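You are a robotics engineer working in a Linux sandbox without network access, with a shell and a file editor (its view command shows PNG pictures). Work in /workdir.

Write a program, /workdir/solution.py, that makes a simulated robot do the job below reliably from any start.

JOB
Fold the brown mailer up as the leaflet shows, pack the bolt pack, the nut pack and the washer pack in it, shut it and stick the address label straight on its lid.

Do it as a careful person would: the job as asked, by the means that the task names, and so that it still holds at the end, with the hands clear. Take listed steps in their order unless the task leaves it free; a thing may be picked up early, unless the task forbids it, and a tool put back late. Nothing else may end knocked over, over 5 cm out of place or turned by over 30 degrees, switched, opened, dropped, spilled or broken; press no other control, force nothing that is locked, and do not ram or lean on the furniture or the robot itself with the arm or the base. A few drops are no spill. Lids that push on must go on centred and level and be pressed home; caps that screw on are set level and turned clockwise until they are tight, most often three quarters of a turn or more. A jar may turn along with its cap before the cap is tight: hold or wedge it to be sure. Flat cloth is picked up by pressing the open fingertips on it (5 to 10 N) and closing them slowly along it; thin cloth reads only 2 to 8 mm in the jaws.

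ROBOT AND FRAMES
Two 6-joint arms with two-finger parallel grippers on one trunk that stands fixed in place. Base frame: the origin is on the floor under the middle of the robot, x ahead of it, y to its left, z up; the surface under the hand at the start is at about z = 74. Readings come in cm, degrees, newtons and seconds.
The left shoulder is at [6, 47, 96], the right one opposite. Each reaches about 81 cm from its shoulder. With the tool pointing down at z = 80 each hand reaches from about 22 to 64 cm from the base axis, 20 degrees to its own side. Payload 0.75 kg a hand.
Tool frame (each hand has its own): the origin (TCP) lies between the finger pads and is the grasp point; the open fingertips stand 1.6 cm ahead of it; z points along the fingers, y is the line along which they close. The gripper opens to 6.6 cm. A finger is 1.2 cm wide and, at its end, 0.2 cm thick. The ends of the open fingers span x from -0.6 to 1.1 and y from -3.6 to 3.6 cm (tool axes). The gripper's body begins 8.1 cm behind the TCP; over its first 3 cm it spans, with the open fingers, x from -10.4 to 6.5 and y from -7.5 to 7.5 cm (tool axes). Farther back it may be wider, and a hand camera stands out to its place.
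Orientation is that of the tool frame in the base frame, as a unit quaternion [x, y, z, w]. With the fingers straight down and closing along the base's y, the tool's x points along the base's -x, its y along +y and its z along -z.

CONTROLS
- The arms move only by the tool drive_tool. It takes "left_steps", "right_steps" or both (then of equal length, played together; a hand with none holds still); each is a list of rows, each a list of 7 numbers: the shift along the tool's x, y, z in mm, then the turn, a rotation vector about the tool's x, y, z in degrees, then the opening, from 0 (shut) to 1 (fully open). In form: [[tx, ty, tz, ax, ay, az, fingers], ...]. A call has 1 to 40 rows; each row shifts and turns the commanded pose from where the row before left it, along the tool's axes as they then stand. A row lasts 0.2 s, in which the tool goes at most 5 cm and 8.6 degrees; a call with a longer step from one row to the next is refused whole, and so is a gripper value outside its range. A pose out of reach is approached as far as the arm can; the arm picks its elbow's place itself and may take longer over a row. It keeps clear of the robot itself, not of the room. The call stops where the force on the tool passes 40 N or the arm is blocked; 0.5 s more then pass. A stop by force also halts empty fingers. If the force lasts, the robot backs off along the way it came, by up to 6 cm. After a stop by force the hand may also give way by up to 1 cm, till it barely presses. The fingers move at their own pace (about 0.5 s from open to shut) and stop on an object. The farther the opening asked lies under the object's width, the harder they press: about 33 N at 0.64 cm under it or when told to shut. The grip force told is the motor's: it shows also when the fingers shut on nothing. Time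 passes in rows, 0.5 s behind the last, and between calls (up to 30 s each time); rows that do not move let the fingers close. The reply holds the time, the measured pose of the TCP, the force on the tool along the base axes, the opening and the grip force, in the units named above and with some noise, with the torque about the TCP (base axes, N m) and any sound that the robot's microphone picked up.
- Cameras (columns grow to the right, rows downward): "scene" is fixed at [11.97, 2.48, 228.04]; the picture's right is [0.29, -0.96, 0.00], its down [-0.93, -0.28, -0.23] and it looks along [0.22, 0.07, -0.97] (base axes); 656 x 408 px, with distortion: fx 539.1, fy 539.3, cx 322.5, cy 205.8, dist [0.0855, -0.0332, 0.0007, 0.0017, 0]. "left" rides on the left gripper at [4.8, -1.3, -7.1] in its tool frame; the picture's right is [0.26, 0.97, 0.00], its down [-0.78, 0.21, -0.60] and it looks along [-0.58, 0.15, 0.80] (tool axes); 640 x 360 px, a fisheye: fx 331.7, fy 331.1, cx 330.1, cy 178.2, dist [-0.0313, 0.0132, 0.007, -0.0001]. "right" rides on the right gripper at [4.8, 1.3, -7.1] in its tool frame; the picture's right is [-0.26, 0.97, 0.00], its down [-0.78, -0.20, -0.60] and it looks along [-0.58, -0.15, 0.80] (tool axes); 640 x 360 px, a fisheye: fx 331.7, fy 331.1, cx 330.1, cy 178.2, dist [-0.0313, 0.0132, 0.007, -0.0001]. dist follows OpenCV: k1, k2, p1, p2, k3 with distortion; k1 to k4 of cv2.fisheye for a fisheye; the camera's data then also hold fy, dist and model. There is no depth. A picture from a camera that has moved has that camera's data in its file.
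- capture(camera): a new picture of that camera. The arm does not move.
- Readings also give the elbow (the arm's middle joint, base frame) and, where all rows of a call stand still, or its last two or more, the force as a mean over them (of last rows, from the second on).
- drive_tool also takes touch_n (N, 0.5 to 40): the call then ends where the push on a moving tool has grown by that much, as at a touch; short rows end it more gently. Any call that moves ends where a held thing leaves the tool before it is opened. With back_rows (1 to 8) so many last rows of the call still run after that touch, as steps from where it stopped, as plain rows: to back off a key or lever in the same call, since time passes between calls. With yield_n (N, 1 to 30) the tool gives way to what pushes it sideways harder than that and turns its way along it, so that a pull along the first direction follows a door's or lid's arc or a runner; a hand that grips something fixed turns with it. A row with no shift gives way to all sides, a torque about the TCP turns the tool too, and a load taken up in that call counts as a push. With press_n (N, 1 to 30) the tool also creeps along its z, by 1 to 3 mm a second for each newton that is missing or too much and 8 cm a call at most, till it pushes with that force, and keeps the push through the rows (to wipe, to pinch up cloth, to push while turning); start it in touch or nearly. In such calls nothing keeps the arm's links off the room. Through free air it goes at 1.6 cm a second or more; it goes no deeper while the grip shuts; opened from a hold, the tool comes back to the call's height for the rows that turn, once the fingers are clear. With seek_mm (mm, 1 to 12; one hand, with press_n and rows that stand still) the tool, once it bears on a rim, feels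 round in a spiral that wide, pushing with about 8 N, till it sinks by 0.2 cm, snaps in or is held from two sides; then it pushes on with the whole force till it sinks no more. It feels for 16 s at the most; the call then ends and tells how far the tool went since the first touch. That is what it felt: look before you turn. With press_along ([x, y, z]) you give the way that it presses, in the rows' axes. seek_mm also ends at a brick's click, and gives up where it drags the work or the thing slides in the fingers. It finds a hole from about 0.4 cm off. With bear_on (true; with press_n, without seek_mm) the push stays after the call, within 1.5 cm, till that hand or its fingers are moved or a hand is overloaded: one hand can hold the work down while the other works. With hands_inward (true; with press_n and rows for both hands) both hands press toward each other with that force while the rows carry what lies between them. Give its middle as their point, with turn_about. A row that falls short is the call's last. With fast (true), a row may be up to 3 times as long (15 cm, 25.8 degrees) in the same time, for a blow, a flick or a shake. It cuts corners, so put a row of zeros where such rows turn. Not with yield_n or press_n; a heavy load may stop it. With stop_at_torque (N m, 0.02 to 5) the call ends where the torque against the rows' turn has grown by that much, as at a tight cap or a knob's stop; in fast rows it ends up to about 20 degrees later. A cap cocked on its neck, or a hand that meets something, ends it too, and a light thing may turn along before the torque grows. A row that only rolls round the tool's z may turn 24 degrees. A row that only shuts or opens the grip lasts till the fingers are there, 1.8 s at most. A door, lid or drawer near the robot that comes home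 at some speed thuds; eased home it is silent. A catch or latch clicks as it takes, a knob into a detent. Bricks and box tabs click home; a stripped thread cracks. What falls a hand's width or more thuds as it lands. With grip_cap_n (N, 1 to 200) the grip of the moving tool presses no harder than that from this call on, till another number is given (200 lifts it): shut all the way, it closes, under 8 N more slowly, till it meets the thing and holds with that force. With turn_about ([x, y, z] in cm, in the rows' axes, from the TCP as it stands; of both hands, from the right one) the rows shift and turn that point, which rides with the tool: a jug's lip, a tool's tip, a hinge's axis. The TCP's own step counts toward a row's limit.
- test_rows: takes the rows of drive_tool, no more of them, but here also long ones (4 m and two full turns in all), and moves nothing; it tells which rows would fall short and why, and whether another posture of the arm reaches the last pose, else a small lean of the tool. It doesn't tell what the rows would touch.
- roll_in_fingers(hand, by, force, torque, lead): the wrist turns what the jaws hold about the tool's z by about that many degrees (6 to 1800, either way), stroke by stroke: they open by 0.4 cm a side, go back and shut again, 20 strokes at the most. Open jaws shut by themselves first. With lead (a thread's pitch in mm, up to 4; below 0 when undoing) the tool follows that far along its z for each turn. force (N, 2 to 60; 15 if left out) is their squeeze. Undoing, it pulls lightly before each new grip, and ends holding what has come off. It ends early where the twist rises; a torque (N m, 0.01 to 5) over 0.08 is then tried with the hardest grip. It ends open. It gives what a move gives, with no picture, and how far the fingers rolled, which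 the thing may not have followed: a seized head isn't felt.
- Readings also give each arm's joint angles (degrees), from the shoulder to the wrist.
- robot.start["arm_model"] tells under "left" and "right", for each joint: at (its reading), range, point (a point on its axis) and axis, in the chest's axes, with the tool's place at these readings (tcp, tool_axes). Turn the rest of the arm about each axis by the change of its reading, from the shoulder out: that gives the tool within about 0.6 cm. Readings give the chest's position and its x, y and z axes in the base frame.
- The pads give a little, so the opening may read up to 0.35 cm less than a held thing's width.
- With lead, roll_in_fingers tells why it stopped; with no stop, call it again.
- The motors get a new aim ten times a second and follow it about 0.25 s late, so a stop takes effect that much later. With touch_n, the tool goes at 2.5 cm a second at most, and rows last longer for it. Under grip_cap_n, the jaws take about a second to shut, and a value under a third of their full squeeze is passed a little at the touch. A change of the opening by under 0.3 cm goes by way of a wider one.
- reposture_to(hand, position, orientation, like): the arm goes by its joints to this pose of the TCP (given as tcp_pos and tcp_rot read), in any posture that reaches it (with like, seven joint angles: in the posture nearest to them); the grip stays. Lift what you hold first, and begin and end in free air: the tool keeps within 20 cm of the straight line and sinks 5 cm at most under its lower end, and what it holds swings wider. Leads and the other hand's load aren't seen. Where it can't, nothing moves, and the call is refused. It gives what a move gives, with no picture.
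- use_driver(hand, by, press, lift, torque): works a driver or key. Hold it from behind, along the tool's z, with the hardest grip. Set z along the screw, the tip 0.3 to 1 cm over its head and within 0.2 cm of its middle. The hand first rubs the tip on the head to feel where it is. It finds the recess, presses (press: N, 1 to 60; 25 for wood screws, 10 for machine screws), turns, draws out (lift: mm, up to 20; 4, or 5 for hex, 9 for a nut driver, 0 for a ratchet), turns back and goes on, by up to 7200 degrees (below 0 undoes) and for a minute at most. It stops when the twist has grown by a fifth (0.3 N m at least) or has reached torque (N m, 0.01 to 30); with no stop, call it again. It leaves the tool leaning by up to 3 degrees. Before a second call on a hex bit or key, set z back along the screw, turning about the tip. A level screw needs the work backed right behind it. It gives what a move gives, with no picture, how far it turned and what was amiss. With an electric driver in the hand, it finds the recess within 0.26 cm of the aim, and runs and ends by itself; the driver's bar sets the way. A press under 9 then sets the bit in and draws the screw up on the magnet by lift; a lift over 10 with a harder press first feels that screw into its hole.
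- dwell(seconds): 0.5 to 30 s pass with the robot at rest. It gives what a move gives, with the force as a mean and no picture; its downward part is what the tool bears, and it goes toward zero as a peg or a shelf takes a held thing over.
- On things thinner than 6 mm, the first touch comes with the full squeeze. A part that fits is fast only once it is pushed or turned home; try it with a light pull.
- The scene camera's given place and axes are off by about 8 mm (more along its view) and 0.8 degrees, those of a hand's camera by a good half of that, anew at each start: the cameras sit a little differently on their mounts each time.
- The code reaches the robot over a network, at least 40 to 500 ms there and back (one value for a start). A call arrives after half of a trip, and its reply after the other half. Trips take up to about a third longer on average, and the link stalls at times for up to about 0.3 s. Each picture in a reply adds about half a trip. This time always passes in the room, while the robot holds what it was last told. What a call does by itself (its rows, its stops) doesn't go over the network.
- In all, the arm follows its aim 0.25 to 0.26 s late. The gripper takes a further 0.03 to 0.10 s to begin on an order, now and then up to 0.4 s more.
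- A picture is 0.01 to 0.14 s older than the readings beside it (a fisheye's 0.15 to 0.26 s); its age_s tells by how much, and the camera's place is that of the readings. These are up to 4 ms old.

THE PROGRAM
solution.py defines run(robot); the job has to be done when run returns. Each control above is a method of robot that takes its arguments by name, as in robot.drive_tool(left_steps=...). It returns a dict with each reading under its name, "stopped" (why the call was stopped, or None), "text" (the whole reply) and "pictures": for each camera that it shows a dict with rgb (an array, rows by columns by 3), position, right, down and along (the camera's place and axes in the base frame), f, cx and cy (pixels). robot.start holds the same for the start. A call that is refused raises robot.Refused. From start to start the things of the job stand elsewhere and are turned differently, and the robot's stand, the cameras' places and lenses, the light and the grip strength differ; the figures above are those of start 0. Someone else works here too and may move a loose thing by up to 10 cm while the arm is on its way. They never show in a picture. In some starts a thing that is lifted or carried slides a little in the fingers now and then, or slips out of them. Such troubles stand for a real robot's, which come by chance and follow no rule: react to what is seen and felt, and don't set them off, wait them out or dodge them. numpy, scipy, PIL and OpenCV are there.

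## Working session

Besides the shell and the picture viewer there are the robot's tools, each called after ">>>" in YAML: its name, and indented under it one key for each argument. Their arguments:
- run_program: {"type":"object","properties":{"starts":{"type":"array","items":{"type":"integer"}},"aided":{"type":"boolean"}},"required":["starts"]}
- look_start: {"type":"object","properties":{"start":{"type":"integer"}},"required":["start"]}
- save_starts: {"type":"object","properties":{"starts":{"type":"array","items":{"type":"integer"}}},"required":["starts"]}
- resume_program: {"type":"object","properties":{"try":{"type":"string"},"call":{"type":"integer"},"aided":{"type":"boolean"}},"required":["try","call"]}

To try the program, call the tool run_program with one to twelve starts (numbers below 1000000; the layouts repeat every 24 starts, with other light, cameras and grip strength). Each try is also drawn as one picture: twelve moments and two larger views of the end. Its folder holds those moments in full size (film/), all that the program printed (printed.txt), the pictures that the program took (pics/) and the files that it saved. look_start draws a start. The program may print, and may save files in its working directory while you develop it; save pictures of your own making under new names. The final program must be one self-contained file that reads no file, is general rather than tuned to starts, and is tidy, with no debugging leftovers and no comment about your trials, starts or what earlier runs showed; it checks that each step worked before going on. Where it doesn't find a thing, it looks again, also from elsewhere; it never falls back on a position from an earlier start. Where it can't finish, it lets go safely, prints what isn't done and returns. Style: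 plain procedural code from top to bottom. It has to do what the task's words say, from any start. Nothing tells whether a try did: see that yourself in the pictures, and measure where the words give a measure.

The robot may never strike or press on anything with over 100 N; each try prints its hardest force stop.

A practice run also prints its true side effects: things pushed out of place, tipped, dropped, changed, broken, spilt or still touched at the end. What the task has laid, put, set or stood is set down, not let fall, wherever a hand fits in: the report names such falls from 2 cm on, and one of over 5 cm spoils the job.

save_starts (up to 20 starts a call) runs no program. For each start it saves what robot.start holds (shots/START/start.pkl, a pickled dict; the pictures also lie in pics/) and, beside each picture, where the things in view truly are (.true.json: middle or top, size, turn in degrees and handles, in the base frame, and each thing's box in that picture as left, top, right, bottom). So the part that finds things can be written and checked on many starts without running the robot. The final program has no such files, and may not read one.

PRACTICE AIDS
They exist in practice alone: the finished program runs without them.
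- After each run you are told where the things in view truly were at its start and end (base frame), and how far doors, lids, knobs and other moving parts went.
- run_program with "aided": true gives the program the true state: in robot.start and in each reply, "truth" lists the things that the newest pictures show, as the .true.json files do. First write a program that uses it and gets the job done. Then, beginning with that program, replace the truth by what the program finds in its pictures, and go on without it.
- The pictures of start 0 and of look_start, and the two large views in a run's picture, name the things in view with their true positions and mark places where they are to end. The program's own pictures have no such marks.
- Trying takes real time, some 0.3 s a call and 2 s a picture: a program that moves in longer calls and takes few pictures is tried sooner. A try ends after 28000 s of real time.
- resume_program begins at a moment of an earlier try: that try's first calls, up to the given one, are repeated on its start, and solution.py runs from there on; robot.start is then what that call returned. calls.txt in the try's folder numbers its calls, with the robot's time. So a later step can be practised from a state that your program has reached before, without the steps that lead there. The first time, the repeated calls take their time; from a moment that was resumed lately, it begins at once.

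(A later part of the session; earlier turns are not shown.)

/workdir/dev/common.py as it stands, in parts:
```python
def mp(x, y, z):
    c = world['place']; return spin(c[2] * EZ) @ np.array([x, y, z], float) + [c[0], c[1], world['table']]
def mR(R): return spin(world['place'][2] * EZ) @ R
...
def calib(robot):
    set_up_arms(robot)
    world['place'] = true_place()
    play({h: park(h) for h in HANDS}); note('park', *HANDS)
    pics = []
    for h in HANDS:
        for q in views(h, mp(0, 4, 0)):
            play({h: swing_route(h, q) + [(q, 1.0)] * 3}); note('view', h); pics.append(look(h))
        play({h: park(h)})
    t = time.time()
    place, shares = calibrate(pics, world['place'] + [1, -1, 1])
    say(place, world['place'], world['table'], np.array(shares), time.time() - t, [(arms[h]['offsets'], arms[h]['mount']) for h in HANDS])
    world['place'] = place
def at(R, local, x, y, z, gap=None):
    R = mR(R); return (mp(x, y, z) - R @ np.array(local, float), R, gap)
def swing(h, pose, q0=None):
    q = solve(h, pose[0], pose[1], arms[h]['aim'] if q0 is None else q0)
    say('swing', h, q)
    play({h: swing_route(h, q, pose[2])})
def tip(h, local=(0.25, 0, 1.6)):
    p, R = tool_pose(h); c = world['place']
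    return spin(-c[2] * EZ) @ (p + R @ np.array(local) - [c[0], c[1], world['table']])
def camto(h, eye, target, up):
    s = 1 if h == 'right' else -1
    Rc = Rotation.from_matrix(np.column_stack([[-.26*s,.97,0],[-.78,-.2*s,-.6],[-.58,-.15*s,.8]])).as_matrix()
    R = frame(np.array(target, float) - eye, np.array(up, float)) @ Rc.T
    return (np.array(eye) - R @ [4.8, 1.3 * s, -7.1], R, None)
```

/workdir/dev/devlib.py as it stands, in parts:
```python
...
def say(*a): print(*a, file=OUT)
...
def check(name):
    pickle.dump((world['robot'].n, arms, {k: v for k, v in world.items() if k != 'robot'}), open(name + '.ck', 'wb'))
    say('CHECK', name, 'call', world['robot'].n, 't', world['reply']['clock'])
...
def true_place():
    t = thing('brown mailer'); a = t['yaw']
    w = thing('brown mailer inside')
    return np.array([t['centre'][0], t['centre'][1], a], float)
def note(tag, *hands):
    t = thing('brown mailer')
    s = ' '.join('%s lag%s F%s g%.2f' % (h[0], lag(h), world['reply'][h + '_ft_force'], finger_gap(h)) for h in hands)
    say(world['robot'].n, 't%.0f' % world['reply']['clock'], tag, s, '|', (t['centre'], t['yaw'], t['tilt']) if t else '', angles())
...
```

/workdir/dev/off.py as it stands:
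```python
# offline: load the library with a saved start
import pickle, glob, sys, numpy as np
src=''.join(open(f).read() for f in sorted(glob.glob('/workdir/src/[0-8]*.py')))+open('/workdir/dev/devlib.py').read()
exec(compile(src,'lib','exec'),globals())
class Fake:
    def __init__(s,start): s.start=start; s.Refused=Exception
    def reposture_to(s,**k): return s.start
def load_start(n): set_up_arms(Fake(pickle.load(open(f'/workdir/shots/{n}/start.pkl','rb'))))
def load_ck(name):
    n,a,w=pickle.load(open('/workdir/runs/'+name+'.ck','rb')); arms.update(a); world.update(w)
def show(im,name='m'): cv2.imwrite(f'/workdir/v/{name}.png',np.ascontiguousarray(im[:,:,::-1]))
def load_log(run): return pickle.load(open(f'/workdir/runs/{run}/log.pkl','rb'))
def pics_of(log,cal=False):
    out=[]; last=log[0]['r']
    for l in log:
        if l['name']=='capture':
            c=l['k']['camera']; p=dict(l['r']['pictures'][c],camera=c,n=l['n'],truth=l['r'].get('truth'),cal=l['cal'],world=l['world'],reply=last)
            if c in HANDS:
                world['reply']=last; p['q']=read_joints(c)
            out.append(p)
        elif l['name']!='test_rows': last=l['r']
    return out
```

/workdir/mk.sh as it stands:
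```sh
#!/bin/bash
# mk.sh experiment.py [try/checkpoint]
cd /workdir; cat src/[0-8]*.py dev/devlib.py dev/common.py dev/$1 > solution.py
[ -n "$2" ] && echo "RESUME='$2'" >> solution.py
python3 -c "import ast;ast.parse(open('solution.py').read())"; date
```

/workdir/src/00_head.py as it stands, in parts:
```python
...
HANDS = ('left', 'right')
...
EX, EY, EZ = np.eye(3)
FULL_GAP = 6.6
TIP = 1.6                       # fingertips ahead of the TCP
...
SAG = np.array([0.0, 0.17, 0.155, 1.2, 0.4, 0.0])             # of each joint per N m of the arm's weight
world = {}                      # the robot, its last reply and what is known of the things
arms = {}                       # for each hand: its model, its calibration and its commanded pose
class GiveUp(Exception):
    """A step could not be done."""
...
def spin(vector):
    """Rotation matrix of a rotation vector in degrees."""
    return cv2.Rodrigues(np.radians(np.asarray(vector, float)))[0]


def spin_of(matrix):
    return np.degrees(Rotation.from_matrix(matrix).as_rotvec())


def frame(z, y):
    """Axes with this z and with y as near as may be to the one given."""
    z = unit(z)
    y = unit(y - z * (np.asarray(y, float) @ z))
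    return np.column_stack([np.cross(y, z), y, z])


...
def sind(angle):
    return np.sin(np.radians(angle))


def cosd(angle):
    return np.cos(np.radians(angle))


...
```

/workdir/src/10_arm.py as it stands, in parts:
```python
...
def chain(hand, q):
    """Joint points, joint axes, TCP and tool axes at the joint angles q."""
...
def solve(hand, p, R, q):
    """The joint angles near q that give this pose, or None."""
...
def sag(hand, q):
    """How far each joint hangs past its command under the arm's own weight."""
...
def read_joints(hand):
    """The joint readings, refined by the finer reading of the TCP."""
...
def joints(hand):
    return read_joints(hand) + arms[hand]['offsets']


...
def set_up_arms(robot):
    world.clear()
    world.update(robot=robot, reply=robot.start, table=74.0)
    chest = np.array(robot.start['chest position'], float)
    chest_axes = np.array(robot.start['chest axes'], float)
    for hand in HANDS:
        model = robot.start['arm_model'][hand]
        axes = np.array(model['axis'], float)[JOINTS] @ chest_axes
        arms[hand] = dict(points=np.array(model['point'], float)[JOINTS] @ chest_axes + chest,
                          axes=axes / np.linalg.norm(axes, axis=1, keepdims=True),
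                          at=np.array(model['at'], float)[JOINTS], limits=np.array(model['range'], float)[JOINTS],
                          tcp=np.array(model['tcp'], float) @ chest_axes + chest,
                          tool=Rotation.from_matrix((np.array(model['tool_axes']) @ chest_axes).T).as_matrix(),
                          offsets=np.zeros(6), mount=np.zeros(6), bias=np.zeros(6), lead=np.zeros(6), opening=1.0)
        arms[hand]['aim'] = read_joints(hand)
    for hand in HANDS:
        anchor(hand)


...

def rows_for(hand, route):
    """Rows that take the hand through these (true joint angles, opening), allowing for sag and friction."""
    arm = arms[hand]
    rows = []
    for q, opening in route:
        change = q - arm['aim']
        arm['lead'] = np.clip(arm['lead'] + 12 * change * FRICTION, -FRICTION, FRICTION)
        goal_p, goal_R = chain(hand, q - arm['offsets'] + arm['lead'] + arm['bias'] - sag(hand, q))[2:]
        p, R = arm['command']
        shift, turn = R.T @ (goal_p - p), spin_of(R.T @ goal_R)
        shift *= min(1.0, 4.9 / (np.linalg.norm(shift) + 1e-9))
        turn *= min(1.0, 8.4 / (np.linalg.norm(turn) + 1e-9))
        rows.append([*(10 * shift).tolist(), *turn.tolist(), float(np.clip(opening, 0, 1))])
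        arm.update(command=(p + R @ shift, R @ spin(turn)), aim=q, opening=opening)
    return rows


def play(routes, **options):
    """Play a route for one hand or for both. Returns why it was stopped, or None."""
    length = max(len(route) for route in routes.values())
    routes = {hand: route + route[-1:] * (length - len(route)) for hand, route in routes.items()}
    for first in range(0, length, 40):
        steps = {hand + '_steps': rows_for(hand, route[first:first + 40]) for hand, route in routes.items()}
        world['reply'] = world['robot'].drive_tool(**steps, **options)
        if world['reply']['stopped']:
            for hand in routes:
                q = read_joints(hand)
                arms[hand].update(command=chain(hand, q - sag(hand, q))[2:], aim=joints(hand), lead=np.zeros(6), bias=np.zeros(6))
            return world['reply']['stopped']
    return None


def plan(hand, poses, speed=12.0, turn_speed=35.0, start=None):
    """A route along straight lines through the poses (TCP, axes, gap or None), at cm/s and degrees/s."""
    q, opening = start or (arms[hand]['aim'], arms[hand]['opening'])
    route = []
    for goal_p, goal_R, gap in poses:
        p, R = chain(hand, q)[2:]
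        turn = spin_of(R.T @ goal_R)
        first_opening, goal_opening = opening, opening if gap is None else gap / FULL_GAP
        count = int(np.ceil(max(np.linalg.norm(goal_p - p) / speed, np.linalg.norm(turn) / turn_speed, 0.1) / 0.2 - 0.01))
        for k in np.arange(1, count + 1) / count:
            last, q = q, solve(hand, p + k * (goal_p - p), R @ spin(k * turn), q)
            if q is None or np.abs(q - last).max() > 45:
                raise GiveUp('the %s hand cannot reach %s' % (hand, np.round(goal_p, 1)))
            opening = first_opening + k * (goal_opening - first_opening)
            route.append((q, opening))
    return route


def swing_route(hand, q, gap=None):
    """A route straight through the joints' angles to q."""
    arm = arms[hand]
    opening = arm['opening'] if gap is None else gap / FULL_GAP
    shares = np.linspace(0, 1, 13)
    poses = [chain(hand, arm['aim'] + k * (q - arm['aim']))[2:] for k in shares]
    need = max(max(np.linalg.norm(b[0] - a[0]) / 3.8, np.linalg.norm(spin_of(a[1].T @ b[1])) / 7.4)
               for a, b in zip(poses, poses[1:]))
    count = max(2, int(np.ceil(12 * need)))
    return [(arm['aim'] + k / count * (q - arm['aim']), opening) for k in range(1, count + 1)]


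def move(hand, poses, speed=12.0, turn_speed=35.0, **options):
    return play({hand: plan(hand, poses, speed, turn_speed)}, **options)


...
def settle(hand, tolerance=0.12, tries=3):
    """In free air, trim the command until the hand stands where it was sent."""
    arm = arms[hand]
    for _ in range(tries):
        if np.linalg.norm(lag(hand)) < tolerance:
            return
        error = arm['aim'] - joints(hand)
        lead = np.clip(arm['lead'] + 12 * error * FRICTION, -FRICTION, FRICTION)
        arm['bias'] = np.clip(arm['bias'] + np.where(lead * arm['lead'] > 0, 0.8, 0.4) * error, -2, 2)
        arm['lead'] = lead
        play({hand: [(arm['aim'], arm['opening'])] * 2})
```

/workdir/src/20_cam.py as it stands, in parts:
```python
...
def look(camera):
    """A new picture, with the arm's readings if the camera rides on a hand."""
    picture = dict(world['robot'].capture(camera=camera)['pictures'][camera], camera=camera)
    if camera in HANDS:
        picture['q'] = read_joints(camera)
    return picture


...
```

```bash
cd /workdir; cat > dev/o.sh <<'E'
#!/bin/bash
# o.sh run [first last]
sed 's/ [a-z]*=-\?0\b//g' /workdir/runs/$1*/out.txt | sed -n "${2:-1},${3:-\$}p" | cut -c1-${W:-220}
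E
chmod +x dev/o.sh; dev/o.sh 008 22
```

```text
[ 41.5   -0.72 -88.75] [ 40.9  -0.7 -88. ] 74.00213922631477 [1.   0.   1.   1.   0.   1.   0.96 1.   1.   0.96] 1.648345947265625 [(array([ 1.75, -0.05, -0.17, -3.76, -1.75,  2.6 ]), array([ 0.05, -0.46, -0.16,  0.29,  
CHECK cal call 25 t 42.0
swing right [49.88 31.82 74.4   0.03 73.82 49.82]
29 t49 r r lag[-0.06  0.   -0.15] F[5.3, 4.9, -1.1] g0.00 | ([40.9, -0.7, 74.1], -88.0, 0)
swing left [  40.55   27.14  102.29   94.07   43.7  -136.59]
32 t56 l l lag[-0.03 -0.03  0.06] F[7.2, -5.3, -3.6] g6.59 | ([40.9, -0.7, 74.1], -88.0, 0)
swing right [ 49.89  31.78  74.47   0.03  73.72 139.83]
swing left [  28.13   19.4   116.87   92.84   54.24 -146.05]
swing right [49.88 31.82 74.4   0.03 73.82 49.82]
swing left [ 39.1   36.15  94.72  57.85  35.3  -94.49]
52 t83 above l lag[-0.1   0.11 -0.14] F[-5.0, 3.3, 4.3] g0.00 | ([40.9, -0.7, 74.1], -88.0, 0)
54 t85 settled l lag[-0.05  0.01 -0.04] F[1.2, 0.6, -6.3] g0.00 | ([40.9, -0.7, 74.1], -88.0, 0)
55 t86 z0.8 l lag[-0.01 -0.    0.24] F[-4.0, 3.0, 3.7] g0.00 | ([40.9, -0.7, 74.1], -88.0, 0)
[-6.   -0.01  1.04]
56 t86 z0.5 l lag[ 0.02 -0.03  0.22] F[-5.2, 5.3, 4.6] g0.00 | ([40.9, -0.7, 74.1], -88.0, 0)
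[-5.97  0.03  0.72]
57 t87 z0.3 l lag[ 0.01 -0.14  0.3 ] F[-5.6, 5.3, 5.4] g0.00 | ([40.9, -0.7, 74.1], -88.0, 0)
[-5.86  0.02  0.6 ]
58 t88 z0.1 l lag[ 0.04 -0.19  0.52] F[-5.7, 6.3, 6.7] g0.00 | ([40.9, -0.8, 74.1], -88.0, 0)
[-5.8   0.04  0.62]
59 t89 z-0.1 l lag[ 0.18 -0.36  0.7 ] F[-6.3, 6.5, 7.9] g0.00 | ([41.1, -1.0, 74.1], -88.0, 0)
[-5.62  0.19  0.6 ]
60 t90 z-0.4 l lag[ 0.22 -0.45  0.97] F[-6.3, 6.5, 10.6] g0.00 | ([41.1, -1.1, 74.1], -88.0, 0)
[-5.52  0.23  0.58]
CHECK held call 60 t 89.7
swing right [ 63.88  23.96 111.6  -50.48  22.36  21.19]
62 t94 above r lag[-0.24  0.03 -0.12] F[0.1, 0.6, 3.2] g6.56 | ([41.2, -1.2, 74.1], -88.0, 0)
63 t95 settled r lag[-0.06  0.05 -0.06] F[2.0, 4.9, -3.7] g6.56 | ([41.2, -1.2, 74.1], -88.0, 0)
64 t96 z0.6 r lag[-0.04  0.05 -0.05] F[-0.5, 0.7, 3.7] g6.56 | ([41.2, -1.2, 74.1], -88.0, 0)
[  4.95 -11.31   0.54]
65 t97 z0.3 r lag[-0.06 -0.05 -0.01] F[-2.6, -2.5, 5.0] g6.56 | ([41.2, -1.2, 74.1], -88.0, 0)
[  5.06 -11.34   0.28]
66 t98 z0.1 r lag[-0.05 -0.05  0.16] F[-5.6, -6.8, 9.1] g6.56 | ([41.2, -1.2, 74.1], -88.0, 0)
[  5.06 -11.33   0.24]
67 t99 z-0.1 r lag[-0.04 -0.02  0.35] F[-7.2, -13.2, 16.7] g6.53 | ([41.2, -1.2, 74.1], -88.0, 0)
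[  5.03 -11.31   0.23]
69 t100 y-10.4 r lag[-0.66  0.32  0.18] F[-10.7, -10.8, 12.5] g6.56 | ([41.2, -1.2, 74.1], -88.0, 0)
[  4.7  -11.04   0.22]
70 t101 y-10.0 r lag[-0.84  0.54  0.21] F[-10.5, -10.1, 13.0] g6.56 | ([41.2, -1.2, 74.1], -88.0, 0)
[  4.48 -10.82   0.25]
71 t102 y-9.7 r lag[-0.94  0.65  0.2 ] F[-9.7, -8.8, 10.0] g6.56 | ([41.2, -1.2, 74.1], -88.0, 0)
[  4.36 -10.62   0.24]
72 t103 a5 r lag[-0.07  0.12 -0.08] F[1.2, 5.1, -6.1] g6.56 | ([41.3, -1.2, 74.1], -88.0, 0)
[ 4.88 -9.74  0.46]
73 t103 a10 r lag[-0.04 -0.04 -0.17] F[-0.4, 0.5, -5.2] g6.56 | ([41.3, -1.2, 74.1], -88.0, 0)
[ 5.06 -9.62  0.76]
74 t104 a20 r lag[-0.07 -0.1  -0.25] F[0.5, -0.3, -5.5] g6.56 | ([41.3, -1.2, 74.1], -88.0, 0)
[ 5.11 -9.36  1.4 ]
75 t105 a30 r lag[-0.11 -0.2  -0.15] F[-0.7, -0.3, -6.5] g6.56 | ([41.3, -1.2, 74.1], -88.0, 0)
[ 5.21 -8.9   2.09]
76 t106 a45 r lag[ 0.02 -0.11 -0.22] F[-0.2, 0.4, -6.1] g6.56 | ([41.3, -1.2, 74.1], -88.0, 0)
[ 5.13 -7.96  2.76]
79 t108 back r lag[ 0.21 -0.23 -0.01] F[2.2, 1.5, 4.1] g6.56 | ([41.3, -1.2, 74.1], -88.0, 0)
80 t111 90 r lag[-0.07 -0.23 -0.11] F[-5.4, -5.5, 2.1] g6.56 | ([41.3, -1.3, 74.1], -88.0, 0)
82 t113 back r lag[ 0.21 -0.21  0.08] F[1.4, 1.2, 4.0] g6.56 | ([41.3, -1.3, 74.1], -88.0, 0)
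83 t116 120 r lag[ 0.07 -0.21 -0.16] F[-5.1, -6.2, 3.4] g6.56 | ([41.3, -1.3, 74.1], -88.0, 0)
84 t118 back r lag[ 0.14 -0.26 -0.05] F[6.1, 6.9, -5.0] g6.56 | ([41.3, -1.3, 74.1], -88.0, 0)
85 t121 150 r lag[-0.14 -0.1  -0.17] F[-4.1, -6.3, 3.8] g6.56 | ([41.3, -1.3, 74.1], -88.0, 0)
87 t124 back r lag[ 0.22 -0.4  -0.15] F[5.4, 6.8, -5.4] g6.56 | ([41.3, -1.3, 74.1], -88.0, 0)
88 t134 dwell  | ([41.3, -1.3, 74.1], -88.0, 0)
```

```bash
cd /workdir; ls runs/008_start20/pics | grep png | tr '\n' ' '; cat dev/mont.py; python3 dev/mont.py 3 1 f $(ls runs/008_start20/pics/*_{left,right}.png | sort | tail -9)
```

```text
000_left.png 000_right.png 000_scene.png 006_left.png 008_left.png 011_left.png 013_left.png 016_left.png 020_right.png 022_right.png 025_right.png 027_right.png 030_right.png 041_left.png 047_left.png 053_left.png 059_left.png 062_scene.png 083_right.png 094_right.png 095_left.png 099_right.png 105_scene.png 109_right.png import sys, cv2, numpy as np, glob, os
def mont(files,out,cols=2,scale=1.0,flip=False):
    ims=[]
    for f in files:
        im=cv2.imread(f)
        if flip and 'scene' not in f: im=im[::-1,::-1].copy()
        im=cv2.resize(im,(int(640*scale),int(im.shape[0]*640*scale/im.shape[1])),interpolation=cv2.INTER_AREA if scale<1 else cv2.INTER_CUBIC)
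        cv2.putText(im,os.path.basename(f)[:-4],(3,14),0,0.5,(0,255,255),1)
        ims.append(im)
    H=max(i.shape[0] for i in ims)
    ims=[np.pad(i,((0,H-i.shape[0]),(0,0),(0,0))) for i in ims]
    while len(ims)%cols: ims.append(ims[0]*0)
    cv2.imwrite(out,np.vstack([np.hstack(ims[i:i+cols]) for i in range(0,len(ims),cols)]))
if __name__=='__main__':
    mont(sys.argv[4:],'/workdir/v/m.png',int(sys.argv[1]),float(sys.argv[2]),sys.argv[3]=='f')
```

View /workdir/v/m.png

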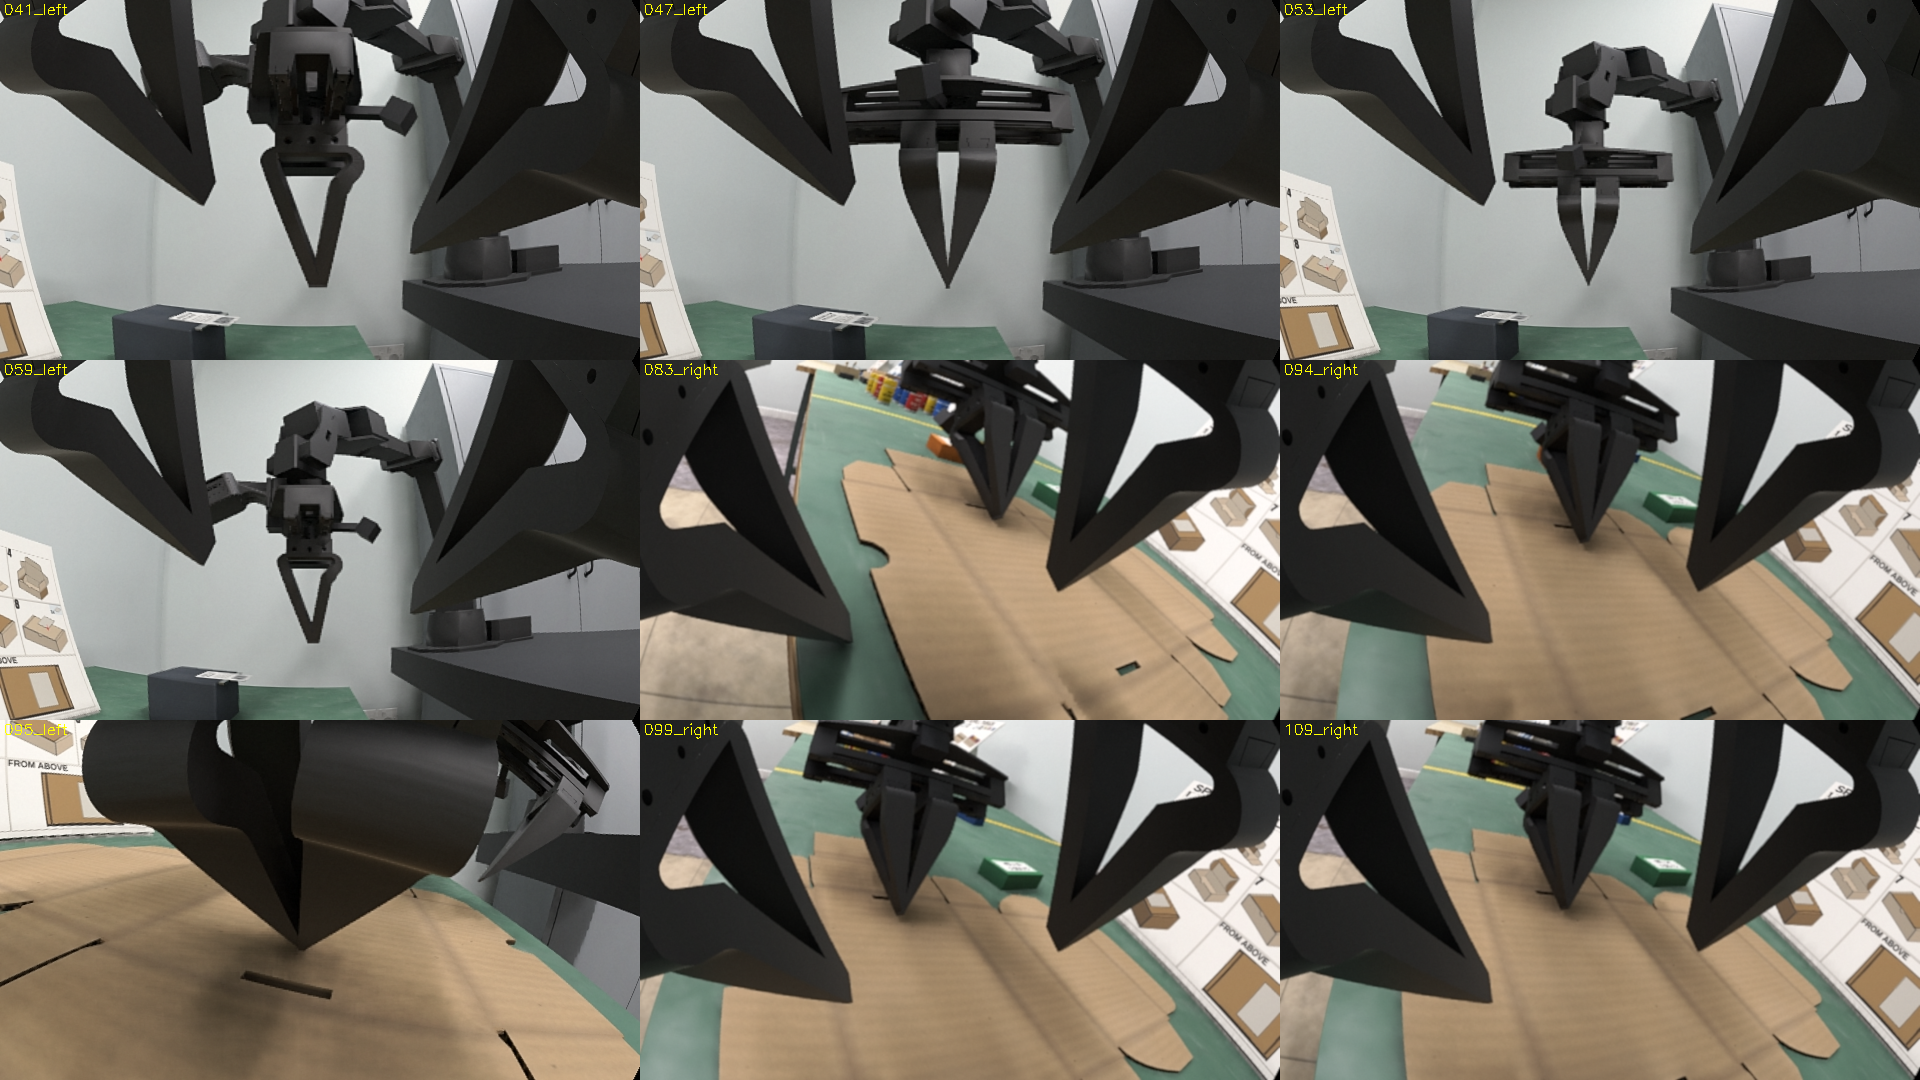

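```bash
cd /workdir; cat > /tmp/a.py <<'E'
exec(open('/workdir/dev/off.py').read())
A={h:[] for h in HANDS}
for run in ['008_start20']:
  log=load_log(run); set_up_arms(Fake(log[0]['r']))
  cmd={}
  for l in log[1:]:
    if l['name']=='reposture_to':
        cmd[l['k']['hand']]=(np.array(l['k']['position']),Rotation.from_quat(l['k']['orientation']).as_matrix())
    if l['name']!='drive_tool': continue
    world['reply']=l['r']
    for h in HANDS:
        rows=l['k'].get(h+'_steps')
        if not rows: continue
        p,R=cmd[h]
        for r in rows: p=p+R@np.array(r[:3])/10; R=R@spin(r[3:6])
        cmd[h]=(p,R)
        q=read_joints(h); qc=solve(h,p,R,q)
        if qc is None: continue
        pts,ax,tp,tR=chain(h,q)
        F=np.array(l['r'][h+'_ft_force']); M=np.array(l['r'][h+'_moment'])
        tau=np.cross(ax,(tp-pts)/100)@F+ax@M
        A[h].append(np.r_[qc-q,tau,sag(h,q)/np.maximum(SAG,1e-9)])
for h in HANDS:
    a=np.array(A[h])
    for j in range(6):
        X=np.c_[-a[:,6+j],-a[:,12+j],np.ones(len(a))]
        c=np.linalg.lstsq(X,a[:,j],rcond=None)[0]
        print(h,j,c.round(3),'res',np.std(X@c-a[:,j]).round(3),'tau range',a[:,6+j].min().round(2),a[:,6+j].max().round(2))
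E
python3 /tmp/a.py
```

```text
left 0 [-0.04  0.    0.14] res 0.232 tau range -1.37 1.39
left 1 [ 0.33  0.01 -0.72] res 0.247 tau range -3.9 3.16
left 2 [0.22 0.71 1.51] res 0.248 tau range -2.58 2.68
left 3 [0.11 1.71 0.09] res 0.246 tau range -0.64 0.73
left 4 [ 0.11  0.51 -0.01] res 0.253 tau range -1.62 2.04
left 5 [ 2.74  0.   -0.28] res 0.364 tau range -0.16 0.15
right 0 [ 0.65  0.   -0.01] res 0.271 tau range -0.69 1.58
right 1 [ 0.28 -0.1  -1.55] res 0.433 tau range -4.69 3.21
right 2 [ 0.13 -0.2  -1.09] res 0.291 tau range -3.47 3.57
right 3 [0.66 1.29 0.08] res 0.426 tau range -0.34 0.49
right 4 [0.08 0.23 0.01] res 0.263 tau range -2.35 2.19
right 5 [3.18 0.   0.01] res 0.482 tau range -0.17 0.11
```

```bash
cd /workdir; cat >> /tmp/a.py <<'E'
for h in HANDS:
    print(np.array(A[h])[:,:12])
E
python3 /tmp/a.py | tail -75 | cut -c1-120
```

```text
left 4 [ 0.11  0.51 -0.01] res 0.253 tau range -1.62 2.04
left 5 [ 2.74  0.   -0.28] res 0.364 tau range -0.16 0.15
right 0 [ 0.65  0.   -0.01] res 0.271 tau range -0.69 1.58
right 1 [ 0.28 -0.1  -1.55] res 0.433 tau range -4.69 3.21
right 2 [ 0.13 -0.2  -1.09] res 0.291 tau range -3.47 3.57
right 3 [0.66 1.29 0.08] res 0.426 tau range -0.34 0.49
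right 4 [0.08 0.23 0.01] res 0.263 tau range -2.35 2.19
right 5 [3.18 0.   0.01] res 0.482 tau range -0.17 0.11
[[-0.13 -0.53 -0.84  0.02  0.41 -0.1   0.15 -0.29 -2.41  0.17 -1.26  0.1 ]
 [ 0.12 -0.45 -1.06  0.15  0.2  -0.29  0.04  0.19  2.68 -0.02  2.04  0.08]
 [-0.23 -0.44 -0.51 -0.05  0.38  0.06 -0.05 -1.39 -1.22 -0.28 -0.36 -0.07]
 [-0.28 -1.43 -0.16  0.4  -0.3   0.07 -0.13  0.31 -2.39 -0.1  -1.34 -0.16]
 [ 0.05 -0.17 -1.28 -0.16 -0.32  0.28 -0.54 -0.23  1.91  0.06  1.23 -0.04]
 [-0.27 -0.69 -0.57  0.48  0.25 -0.62 -0.09 -0.38 -0.56  0.12 -0.28  0.03]
 [-0.1  -0.92 -0.14 -0.18 -0.08  0.24  0.09 -0.12 -2.58  0.07 -1.62 -0.06]
 [ 0.24 -0.34 -0.84  0.91  0.34 -0.82  0.49 -1.19  1.11 -0.41  0.94 -0.  ]
 [ 0.28 -0.6  -0.66  0.64  0.32 -0.49  0.76 -0.97  1.44 -0.5   0.85  0.05]
 [ 0.2  -1.62 -0.08  0.67  0.36 -0.37 -1.37  1.77 -1.06  0.36 -1.23 -0.  ]
 [-0.01 -1.45  0.46  0.67  0.61 -0.97 -1.18  1.57 -1.22  0.73 -1.41  0.15]
 [-0.01 -0.73 -0.16  0.62  0.45 -0.35  0.08  0.62 -0.15  0.05 -0.2  -0.06]
 [-0.07 -0.22 -0.43  0.94  0.14 -0.49  1.39 -1.06  1.02 -0.64  1.05 -0.15]
 [-0.08 -0.74  0.02  0.88 -0.16 -0.83  0.03 -0.4  -0.43  0.17 -0.04  0.06]
 [ 0.19 -1.02 -0.82 -0.19  0.27  0.38 -0.08  1.06  1.24 -0.16 -0.07 -0.09]
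 [ 0.41 -0.32 -1.27  0.16 -0.14  0.22  0.9  -0.36  1.91 -0.29  1.24  0.07]
 [ 0.4  -0.64 -0.72 -0.02 -0.26  0.24  0.89 -1.08  1.06 -0.16  1.04  0.03]
 [ 0.49 -1.78 -0.69  0.06 -0.21  0.39 -0.69  2.    0.47 -0.23 -0.52 -0.04]
 [ 0.41 -1.95 -0.68  0.47 -0.2  -0.15 -0.71  3.16  1.5  -0.48 -0.57 -0.07]
 [ 0.4  -0.32 -0.82  0.7  -0.14 -0.36  0.61 -0.94  0.88 -0.15  0.84  0.01]
 [ 0.41 -0.42 -0.63  0.89 -0.21 -0.64  0.26 -0.96  1.49 -0.28  1.    0.04]
 [ 0.31 -0.39 -0.57  0.72 -0.17 -0.62  0.39 -1.36  1.35 -0.23  1.06  0.04]
 [ 0.32 -0.16 -0.57  0.75 -0.28 -0.6   0.04 -1.9   1.25 -0.18  1.09  0.09]
 [ 0.26 -0.13 -0.26  0.76 -0.22 -0.78  0.2  -2.43  1.12 -0.15  1.2   0.08]
 [ 0.26  0.13 -0.25  0.64 -0.35 -0.75  0.28 -3.9   0.33  0.01  1.39  0.04]]
[[-0.17 -0.85 -0.33 -0.05 -0.09 -0.33  0.4   0.07 -1.91  0.42 -1.23  0.11]
 [ 0.29 -0.63 -0.57  0.22 -0.65 -0.45 -0.69 -0.01  2.74 -0.23  2.13  0.06]
 [ 0.26 -0.45 -0.01 -0.35 -0.02  0.85 -0.49 -1.28  0.01 -0.22  0.52 -0.07]
 [ 0.01 -1.7   0.24 -0.07 -0.7   0.61  0.36  0.31 -2.38 -0.01 -1.29 -0.17]
 [ 0.4  -0.73 -0.4  -0.45 -0.34  0.43 -0.54 -0.49  1.92  0.07  1.22 -0.02]
 [-0.08 -0.42 -0.53  0.15  0.35 -0.01 -0.67 -1.01 -1.24  0.15 -0.46  0.06]
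 [ 0.25 -1.41  0.2  -0.29  0.08  0.41 -0.21 -0.2  -2.11 -0.12 -1.3  -0.05]
 [ 0.36 -0.32 -1.05  0.13 -0.18  0.68 -0.43  0.78  3.09 -0.2   2.15 -0.04]
 [ 0.51 -0.53 -0.59 -0.16 -0.27  0.85  0.13  1.23  3.57 -0.07  2.19 -0.11]
 [ 0.59 -1.75 -0.03 -0.08  0.    0.56 -0.43 -0.86 -3.47 -0.1  -2.3  -0.02]
 [ 0.45 -1.93 -0.1   0.08 -0.08  0.02 -0.48 -0.04 -1.87 -0.13 -1.57  0.02]
 [ 0.23 -1.72 -0.37  0.07  0.14  0.37 -0.43 -0.41 -3.26 -0.26 -2.35 -0.1 ]
 [-0.16 -1.34 -1.02  0.22  0.02 -0.21 -0.11  1.83  1.66 -0.08  0.4   0.02]
 [-0.09 -0.88 -0.49  0.13 -0.45 -0.08 -0.12  1.14  2.94 -0.07  1.77  0.07]
 [-0.08 -0.63  0.12  0.13 -0.25  0.14  0.13 -0.12  0.51  0.05  0.39 -0.09]
 [-0.03 -0.83 -0.49  0.11 -0.2  -0.33  0.28  0.84  2.59  0.12  1.61  0.09]
 [ 0.11 -1.69 -0.74 -0.05  0.18  0.08  0.02  0.4  -2.37  0.08 -2.06  0.05]
 [ 0.24 -0.45 -0.98  0.19  0.53  0.17 -0.43 -0.18  0.44 -0.17  0.35 -0.1 ]
 [ 0.38 -0.24 -1.09  0.2   0.53 -0.15  0.1   0.05  1.53  0.    1.16  0.06]
 [-0.12 -1.42 -0.03  0.13  0.27 -0.46  0.27 -0.22 -2.    0.33 -1.26  0.09]
 [-0.04 -0.5  -0.77  0.14 -0.33 -0.52 -0.44 -0.06  2.29  0.23  1.12 -0.02]
 [-0.01 -0.36 -0.21 -1.26  0.07  1.2   0.11 -1.55 -1.02 -0.17  0.01 -0.04]
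 [-0.32 -1.37  0.07 -0.79 -0.17  0.56  0.51  0.82 -1.13 -0.12 -0.62 -0.01]
 [-0.31 -0.41 -0.47  1.41  0.03 -1.41  0.34 -1.78 -1.1  -0.17  0.03 -0.03]
 [-0.28 -0.28 -0.66  0.29 -0.12 -0.22  0.31 -1.67  0.13  0.    0.32 -0.02]
 [-0.29 -0.03 -0.8  -0.22 -0.21  0.33  0.48 -2.46  1.36  0.18  0.51 -0.06]
 [-0.3   0.24 -0.94 -0.64 -0.28  0.79 -0.35 -4.69  2.16  0.23  1.1  -0.13]
 [-1.15  0.02 -0.99 -0.5  -0.31  0.03  1.54 -2.92  2.91  0.45  0.46 -0.06]
 [-1.41 -0.02 -0.87 -0.52 -0.2   0.08  1.58 -3.26  2.52  0.49  0.41  0.  ]
 [-1.55 -0.06 -0.84 -0.34 -0.14 -0.33  1.58 -2.28  2.53  0.48  0.27  0.04]
 [-0.22 -1.72 -0.54  0.25  0.39 -0.44  0.93  1.99 -0.42  0.05 -0.79  0.05]
 [-0.08 -1.74 -0.8  -0.49  0.35  0.42  0.34  2.44  1.29  0.2  -0.23  0.02]
 [-0.13 -1.8  -0.89 -0.27  0.27  0.1  -0.27  2.62  1.48  0.18  0.06  0.02]
 [-0.12 -1.52 -1.21 -0.01  0.29 -0.13  0.17  3.21  2.02  0.34 -0.    0.08]
 [-0.07 -1.81 -0.79 -0.49  0.11  0.43  0.21  2.86  1.57  0.26 -0.07  0.06]
 [ 0.46 -0.23 -0.42  0.83  0.25 -0.69 -0.45 -2.37 -2.05 -0.34  0.05 -0.06]
 [-0.1  -0.23 -1.31  0.26  0.22 -0.59  0.29  0.12  2.28  0.27  0.91  0.02]
 [ 0.32 -0.18 -0.29  0.49 -0.16 -0.33 -0.24 -2.18 -1.78 -0.27 -0.09 -0.04]
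 [-0.   -0.48 -0.96 -0.12 -0.04 -0.   -0.22 -0.43  2.05  0.22  1.08  0.06]
 [ 0.43 -1.49 -0.37 -0.36  0.1   0.54 -0.36  1.21 -1.89 -0.24 -0.68 -0.02]
 [-0.28 -0.45 -1.19  0.7   0.12 -0.95 -0.64 -0.64  1.77  0.04  1.08 -0.04]
 [ 0.5  -1.57 -0.54  0.65  0.09 -0.46 -0.09  1.46 -1.62 -0.2  -0.7  -0.03]]
```

```bash
cd /workdir; python3 - <<'E'
s=open('src/00_head.py').read()
s=s.replace("SAG = ","GIVE = np.array([1.0, 0.25, 0.22, 1.5, 0.5, 3.0])             # of each joint per N m of load\nSAG = ")
open('src/00_head.py','w').write(s)
s=open('src/10_arm.py').read()
s=s.replace("lead=np.zeros(6), opening=1.0)","lead=np.zeros(6), opening=1.0,\n                          push=np.zeros(3))")
s=s.replace('''def rows_for(hand, route):
    """Rows that take the hand through these (true joint angles, opening), allowing for sag and friction."""''','''def give(hand, q, push):
    """How far past q each joint must be sent for the fingertips to push with this force."""
    points, axes, p, R = chain(hand, q)
    return GIVE * (np.cross(axes, p + TIP * R[:, 2] - points) @ push) / 100


def rows_for(hand, route):
    """Rows that take the hand through these (true joint angles, opening, push), allowing for sag and friction."""''')
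s=s.replace("for q, opening in route:","for q, opening, push in route:")
s=s.replace("chain(hand, q - arm['offsets'] + arm['lead'] + arm['bias'] - sag(hand, q))[2:]","chain(hand, q - arm['offsets'] + arm['lead'] + arm['bias'] + give(hand, q, push) - sag(hand, q))[2:]")
s=s.replace("aim=q, opening=opening)","aim=q, opening=opening, push=push)")
s=s.replace("aim=joints(hand), lead=np.zeros(6), bias=np.zeros(6))","aim=joints(hand), lead=np.zeros(6),\n                                  bias=np.zeros(6), push=np.zeros(3))")
a=s.index("def plan("); b=s.index("def swing_route")
s=s[:a]+'''def plan(hand, poses, speed=12.0, turn_speed=35.0, start=None):
    """A route along straight lines through the poses (TCP, axes, gap or None, push), at cm/s and degrees/s."""
    q, opening, push = start or standing(hand)
    route = []
    for goal_p, goal_R, gap, goal_push in poses:
        p, R = chain(hand, q)[2:]
        turn = spin_of(R.T @ goal_R)
        first_opening, goal_opening = opening, opening if gap is None else gap / FULL_GAP
        first_push = push
        count = int(np.ceil(max(np.linalg.norm(goal_p - p) / speed, np.linalg.norm(turn) / turn_speed,
                                np.linalg.norm(goal_push - push) / 20, 0.1) / 0.2 - 0.01))
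        for k in np.arange(1, count + 1) / count:
            last, q = q, solve(hand, p + k * (goal_p - p), R @ spin(k * turn), q)
            if q is None or np.abs(q - last).max() > 45:
                raise GiveUp('the %s hand cannot reach %s' % (hand, np.round(goal_p, 1)))
            opening, push = first_opening + k * (goal_opening - first_opening), first_push + k * (goal_push - first_push)
            route.append((q, opening, push))
    return route


def standing(hand):
    return arms[hand]['aim'], arms[hand]['opening'], arms[hand]['push']


'''+s[b:]
s=s.replace("(q - arm['aim']), opening) for k","(q - arm['aim']), opening, np.zeros(3)) for k")
s=s.replace("[(arm['aim'], arm['opening'])] * 2","[standing(hand)] * 2")
open('src/10_arm.py','w').write(s)
s=open('dev/common.py').read()
s=s.replace("[(q, 1.0)] * 3","[(q, 1.0, np.zeros(3))] * 3")
s=s.replace('''def at(R, local, x, y, z, gap=None):
    R = mR(R); return (mp(x, y, z) - R @ np.array(local, float), R, gap)''','''def at(R, local, x, y, z, gap=None, F=(0, 0, 0)):
    R = mR(R); return (mp(x, y, z) - R @ np.array(local, float), R, gap, mR(np.array(F, float)))''')
s=s.replace("R, None)\n","R, None, np.zeros(3))\n")
s+='''
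def sync():
    """shift the calibrated place by how far the truth moved"""
    t = true_place()
    if 'true0' in world: world['place'] = world['place'] + t - world['true0']
    world['true0'] = t
'''
open('dev/common.py','w').write(s)
E
cat > dev/e7.py <<'E'
def main(robot):
    for h in HANDS: arms[h]['push'] = np.zeros(3)
    world['true0'] = np.array([40.9, -0.7, -88])
    RL = frame([sind(40), 0, -cosd(40)], EY); c = (0.85, 0, 1.6)
    swing('left', at(RL, c, -6, 0, 6, 0))
    move('left', [at(RL, c, -6, 0, 1.0)], 6); note('above', 'left'); settle('left'); note('settled', 'left')
    for f in (0, 4, 8, 12, 8):
        move('left', [at(RL, c, -6, 0, 0.6, F=(0, 0, -f))], 2); note('f%.1f' % f, 'left'); say(tip('left', c))
    sync()
    RR = frame([-0.3, sind(30), -cosd(30)], -EY); c = (0.55, 3.3, 1.6)
    swing('right', at(RR, c, 5, -10.7, 6, 6.6))
    move('right', [at(RR, c, 5, -10.7, 0.8)], 6); settle('right'); note('settled', 'right')
    move('right', [at(RR, c, 5, -10.7, 0.2, F=(0, 0, -3))], 2); note('down', 'right'); say(tip('right', c))
    z0 = tip('right', c)[2]
    check('down')
    move('right', [at(RR, c, 5, -10.0, z0, F=(0, 2, -1))], 1); note('in', 'right'); say(tip('right', c))
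    for z in (0.05, 0.15, 0.3):
        move('right', [at(RR, c, 5, -10.0, z0 + z, F=(0, 2, 0))], 0.5); note('up', 'right'); say(tip('right', c))
    look('right')
    def arc(a, r, f=0): return at(RR, c, 5, -5.15 - r * cosd(a), z0 + r * sind(a), F=(0, f * cosd(a), -f * sind(a)))
    for a, r, f in ((8, 4.8, 2), (14, 4.7, 2), (20, 4.4, 1), (30, 4.2, 0), (45, 4.0, 0)):
        move('right', [arc(a, r, f)], 2); note('a%d' % a, 'right'); say(tip('right', c))
    look('right'); look('left')
    move('right', [arc(30, 4.0), arc(15, 4.3)], 2); note('back', 'right')
    move('right', [arc(a, 4.0) for a in (30, 45, 60, 75, 90)], 3); note('90', 'right'); look('right')
    move('right', [arc(a, 4.0) for a in (75, 60, 45)], 3); note('back', 'right')
    move('right', [arc(a, 4.0) for a in (60, 75, 90, 105, 120)], 3); note('120', 'right')
    move('right', [arc(a, 4.0) for a in (105, 90, 75, 60)], 3); note('back', 'right')
    move('right', [arc(a, 4.0) for a in (75, 90, 105, 120, 135, 150)], 3); note('150', 'right'); look('scene')
    move('right', [arc(a, 4.0) for a in (135, 120, 105, 90, 75, 60)], 3); note('back', 'right')
    world['reply'] = robot.dwell(seconds=10); note('dwell'); look('right')
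E
./mk.sh e7.py 008_start20/cal
```

```text
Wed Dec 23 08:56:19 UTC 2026
```

>>> resume_program:
  try: "008_start20"
  call: 25
  aided: true

```text
start 20: the program ran to its end; ended at 96 s after 35 calls; force stops 0; side effects: sp box is still touched; picture: runs/009_start20/film.png
truly, at the start (base frame, cm): brown mailer middle [40.9, -0.7, 74.1], turned -88.0 degrees; bolt pack middle [57.6, 14.9, 75.0], turned 19.0 degrees; brown mailer inside top [41.3, -0.7, 74.3], turned -88.0 degrees; nut pack middle [45.2, 23.0, 74.9], turned 88.0 degrees; washer pack middle [64.6, 41.4, 74.9], turned 117.0 degrees; address label middle [50.4, -29.4, 81.5], turned -93.0 degrees; brown mailer right front ear middle [33.7, -11.4, 74.1], turned to -0.0 degrees (shut 90.0, open 0.0); brown mailer front wall middle [33.3, -0.9, 74.1], turned to 0.0 degrees (shut 90.0, open 0.0); brown mailer left front ear middle [33.1, 9.5, 74.1], turned to -0.0 degrees (shut 90.0, open 0.0); brown mailer right outer wall middle [41.2, -11.8, 74.1], turned to -0.0 degrees (shut 90.0, open 0.0); brown mailer left inner wall middle [40.4, 16.0, 74.1], turned to 0.0 degrees (shut 90.0, open 0.0); brown mailer left wall top middle [40.5, 13.2, 74.1], turned to -0.0 degrees (shut 90.0, open 0.0); brown mailer right wall top middle [41.3, -14.6, 74.1], turned to -0.0 degrees (shut 90.0, open 0.0); brown mailer left outer wall middle [40.6, 10.4, 74.1], turned to -0.0 degrees (shut 90.0, open 0.0); brown mailer right inner wall middle [41.3, -17.4, 74.1], turned to 0.0 degrees (shut 90.0, open 0.0); brown mailer right back ear middle [48.7, -11.0, 74.1], turned to 0.0 degrees (shut 90.0, open 0.0)
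truly, at the end (base frame, cm): brown mailer middle [41.1, -0.8, 74.1], turned -87.0 degrees; bolt pack middle [57.6, 14.9, 75.0], turned 19.0 degrees; brown mailer inside top [41.5, -0.8, 74.3], turned -87.0 degrees; washer pack middle [64.6, 41.4, 74.9], turned 117.0 degrees; address label middle [50.4, -29.4, 81.5], turned -93.0 degrees; brown mailer left outer wall middle [40.6, 10.3, 74.2], turned to 0.0 degrees (shut 90.0, open 0.0); brown mailer left wall top middle [40.5, 13.1, 74.2], turned to -0.0 degrees (shut 90.0, open 0.0); brown mailer right front ear middle [34.1, -11.6, 74.2], turned to -0.0 degrees (shut 90.0, open 0.0); brown mailer front wall middle [33.5, -1.1, 74.2], turned to 0.0 degrees (shut 90.0, open 0.0); brown mailer left back ear middle [48.1, 10.0, 74.2], turned to 0.0 degrees (shut 90.0, open 0.0); brown mailer left front ear middle [33.1, 9.3, 74.2], turned to 0.0 degrees (shut 90.0, open 0.0); brown mailer back wall middle [48.8, -0.4, 74.1], turned to 0.0 degrees (shut 90.0, open 0.0); brown mailer right outer wall middle [41.6, -11.9, 74.2], turned to 0.2 degrees (shut 90.0, open 0.0); brown mailer left inner wall middle [40.3, 15.9, 74.2], turned to -0.0 degrees (shut 90.0, open 0.0); brown mailer right wall top middle [41.7, -14.7, 74.2], turned to -0.0 degrees (shut 90.0, open 0.0); brown mailer right inner wall middle [41.9, -17.5, 74.2], turned to -0.0 degrees (shut 90.0, open 0.0)
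truly, parts that move: brown mailer right front ear turns from 90 (shut) to 0 (open) degrees: -0 at the start, -0 to -0 on the way, -0 at the end; brown mailer front wall turns from 90 (shut) to 0 (open) degrees: 0 at the start, 0 to 0.1 on the way, 0 at the end; brown mailer left front ear turns from 90 (shut) to 0 (open) degrees: -0 at the start, -0 to -0 on the way, 0 at the end; brown mailer right outer wall turns from 90 (shut) to 0 (open) degrees: -0 at the start, -0 to 0.2 on the way, 0.2 at the end; brown mailer left inner wall turns from 90 (shut) to 0 (open) degrees: 0 at the start, 0 to 0 on the way, -0 at the end; brown mailer left wall top turns from 90 (shut) to 0 (open) degrees: -0 at the start, -0 to -0 on the way, -0 at the end; brown mailer right wall top turns from 90 (shut) to 0 (open) degrees: -0 at the start, -0 to -0 on the way, -0 at the end; brown mailer left outer wall turns from 90 (shut) to 0 (open) degrees: -0 at the start, -0 to -0 on the way, 0 at the end
```

```bash
cd /workdir; ls runs; dev/o.sh 009
```

```text
003_start9
004_start33
004_start9
005_start9
006_start13
006_start20
006_start44
007_start20
008_start20
009_start20
swing left [ 39.1   36.15  94.72  57.85  35.3  -94.49]
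27 t47 above l lag[-0.11  0.11  0.08] F[-5.8, 4.2, 5.2] g0.00 | ([40.9, -0.7, 74.1], -88.0, 0)
28 t48 settled l lag[ 0.06 -0.07 -0.01] F[-5.6, 4.5, 4.5] g0.00 | ([40.9, -0.7, 74.1], -88.0, 0)
29 t49 f0.0 l lag[ 0.1  -0.13  0.01] F[-5.5, 4.7, 5.3] g0.00 | ([40.9, -0.7, 74.1], -88.0, 0)
[-5.87  0.1   0.61]
30 t50 f4.0 l lag[ 0.17 -0.19 -0.  ] F[-1.8, 1.6, 6.6] g0.00 | ([40.9, -0.8, 74.1], -88.0, 0)
[-5.8   0.19  0.6 ]
31 t51 f8.0 l lag[ 0.17 -0.19 -0.02] F[-2.8, 3.9, 13.0] g0.00 | ([40.9, -0.8, 74.1], -88.0, 0)
[-5.8   0.19  0.58]
32 t52 f12.0 l lag[ 0.17 -0.19 -0.02] F[-2.2, 1.5, 13.8] g0.00 | ([40.9, -0.8, 74.1], -88.0, 0)
[-5.81  0.18  0.58]
33 t52 f8.0 l lag[ 0.18 -0.19 -0.02] F[-1.2, 1.6, 11.8] g0.00 | ([40.9, -0.8, 74.1], -88.0, 0)
[-5.8   0.19  0.58]
swing right [ 63.03  24.21 111.14 -49.74  22.04  19.74]
36 t58 settled r lag[-0.01  0.09 -0.06] F[1.0, 0.5, 3.7] g6.59 | ([40.9, -0.8, 74.1], -88.0, 0)
37 t59 down r lag[-0.03  0.03  0.04] F[-2.7, -3.9, 9.4] g6.53 | ([40.9, -0.8, 74.1], -88.0, 0)
[  4.98 -10.73   0.24]
CHECK down call 37 t 58.8
38 t60 in r lag[-0.5   0.17  0.03] F[-7.7, -7.7, 11.5] g6.59 | ([40.9, -0.8, 74.1], -88.0, 0)
[  4.87 -10.5    0.27]
39 t61 up r lag[-0.03 -0.09 -0.03] F[-3.5, -3.3, -0.7] g6.59 | ([41.0, -0.8, 74.1], -88.0, 0)
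[  5.1  -10.04   0.26]
40 t62 up r lag[ 0.12 -0.05  0.12] F[2.1, 3.8, -5.7] g6.59 | ([41.1, -0.8, 74.1], -87.0, 0)
[ 5.06 -9.87  0.5 ]
41 t63 up r lag[ 0.36 -0.16  0.05] F[0.5, 1.5, -5.1] g6.59 | ([41.1, -0.8, 74.1], -87.0, 0)
[ 5.16 -9.62  0.58]
43 t64 a8 r lag[ 0.34 -0.14  0.06] F[0.7, 1.9, -5.5] g6.59 | ([41.1, -0.8, 74.1], -87.0, 0)
[ 5.14 -9.54  0.96]
44 t65 a14 r lag[ 0.22 -0.18 -0.04] F[0.7, 1.3, -5.3] g6.59 | ([41.1, -0.8, 74.1], -87.0, 0)
[ 5.18 -9.47  1.32]
45 t66 a20 r lag[-0.13 -0.18 -0.14] F[-1.7, 0.5, -5.8] g6.59 | ([41.1, -0.8, 74.1], -87.0, 0)
[ 5.2  -9.42  1.6 ]
46 t67 a30 r lag[-0.44  0.04 -0.19] F[-0.7, 0.6, -4.8] g6.59 | ([41.1, -0.8, 74.1], -87.0, 0)
[ 4.98 -9.24  2.15]
47 t68 a45 r lag[-0.31  0.08 -0.06] F[-0.6, -0.7, -5.6] g6.59 | ([41.1, -0.8, 74.1], -87.0, 0)
[ 4.94 -8.31  3.01]
50 t70 back r lag[-0.04  0.18  0.06] F[1.7, 0.7, 4.0] g6.59 | ([41.1, -0.8, 74.1], -87.0, 0)
51 t72 90 r lag[-0.23  0.05 -0.05] F[-4.4, -6.8, 2.6] g6.59 | ([41.1, -0.8, 74.1], -87.0, 0)
53 t74 back r lag[ 0.02  0.04 -0.07] F[0.8, 0.8, 3.6] g6.59 | ([41.1, -0.8, 74.1], -87.0, 0)
54 t77 120 r lag[-0.33  0.16 -0.15] F[-5.5, -6.5, 3.4] g6.59 | ([41.1, -0.8, 74.1], -87.0, 0)
55 t79 back r lag[-0.14 -0.02 -0.25] F[5.8, 7.1, -4.9] g6.59 | ([41.1, -0.8, 74.1], -87.0, 0)
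56 t82 150 r lag[-0.43  0.17 -0.05] F[-4.8, -5.4, 3.9] g6.59 | ([41.1, -0.8, 74.1], -87.0, 0)
58 t85 back r lag[-0.11 -0.03 -0.05] F[5.0, 8.0, -3.8] g6.59 | ([41.1, -0.8, 74.1], -87.0, 0)
59 t96 dwell  | ([41.1, -0.8, 74.1], -87.0, 0)
```

```bash
cd /workdir; ls runs/009_start20/pics | grep png | tr '\n' ' '; python3 dev/mont.py 2 1.4 f $(ls runs/009_start20/pics/*_{left,right}.png | sort | tail -5 | head -4)
```

```text
053_right.png 060_right.png 061_left.png 064_right.png 071_scene.png 075_right.png 
```

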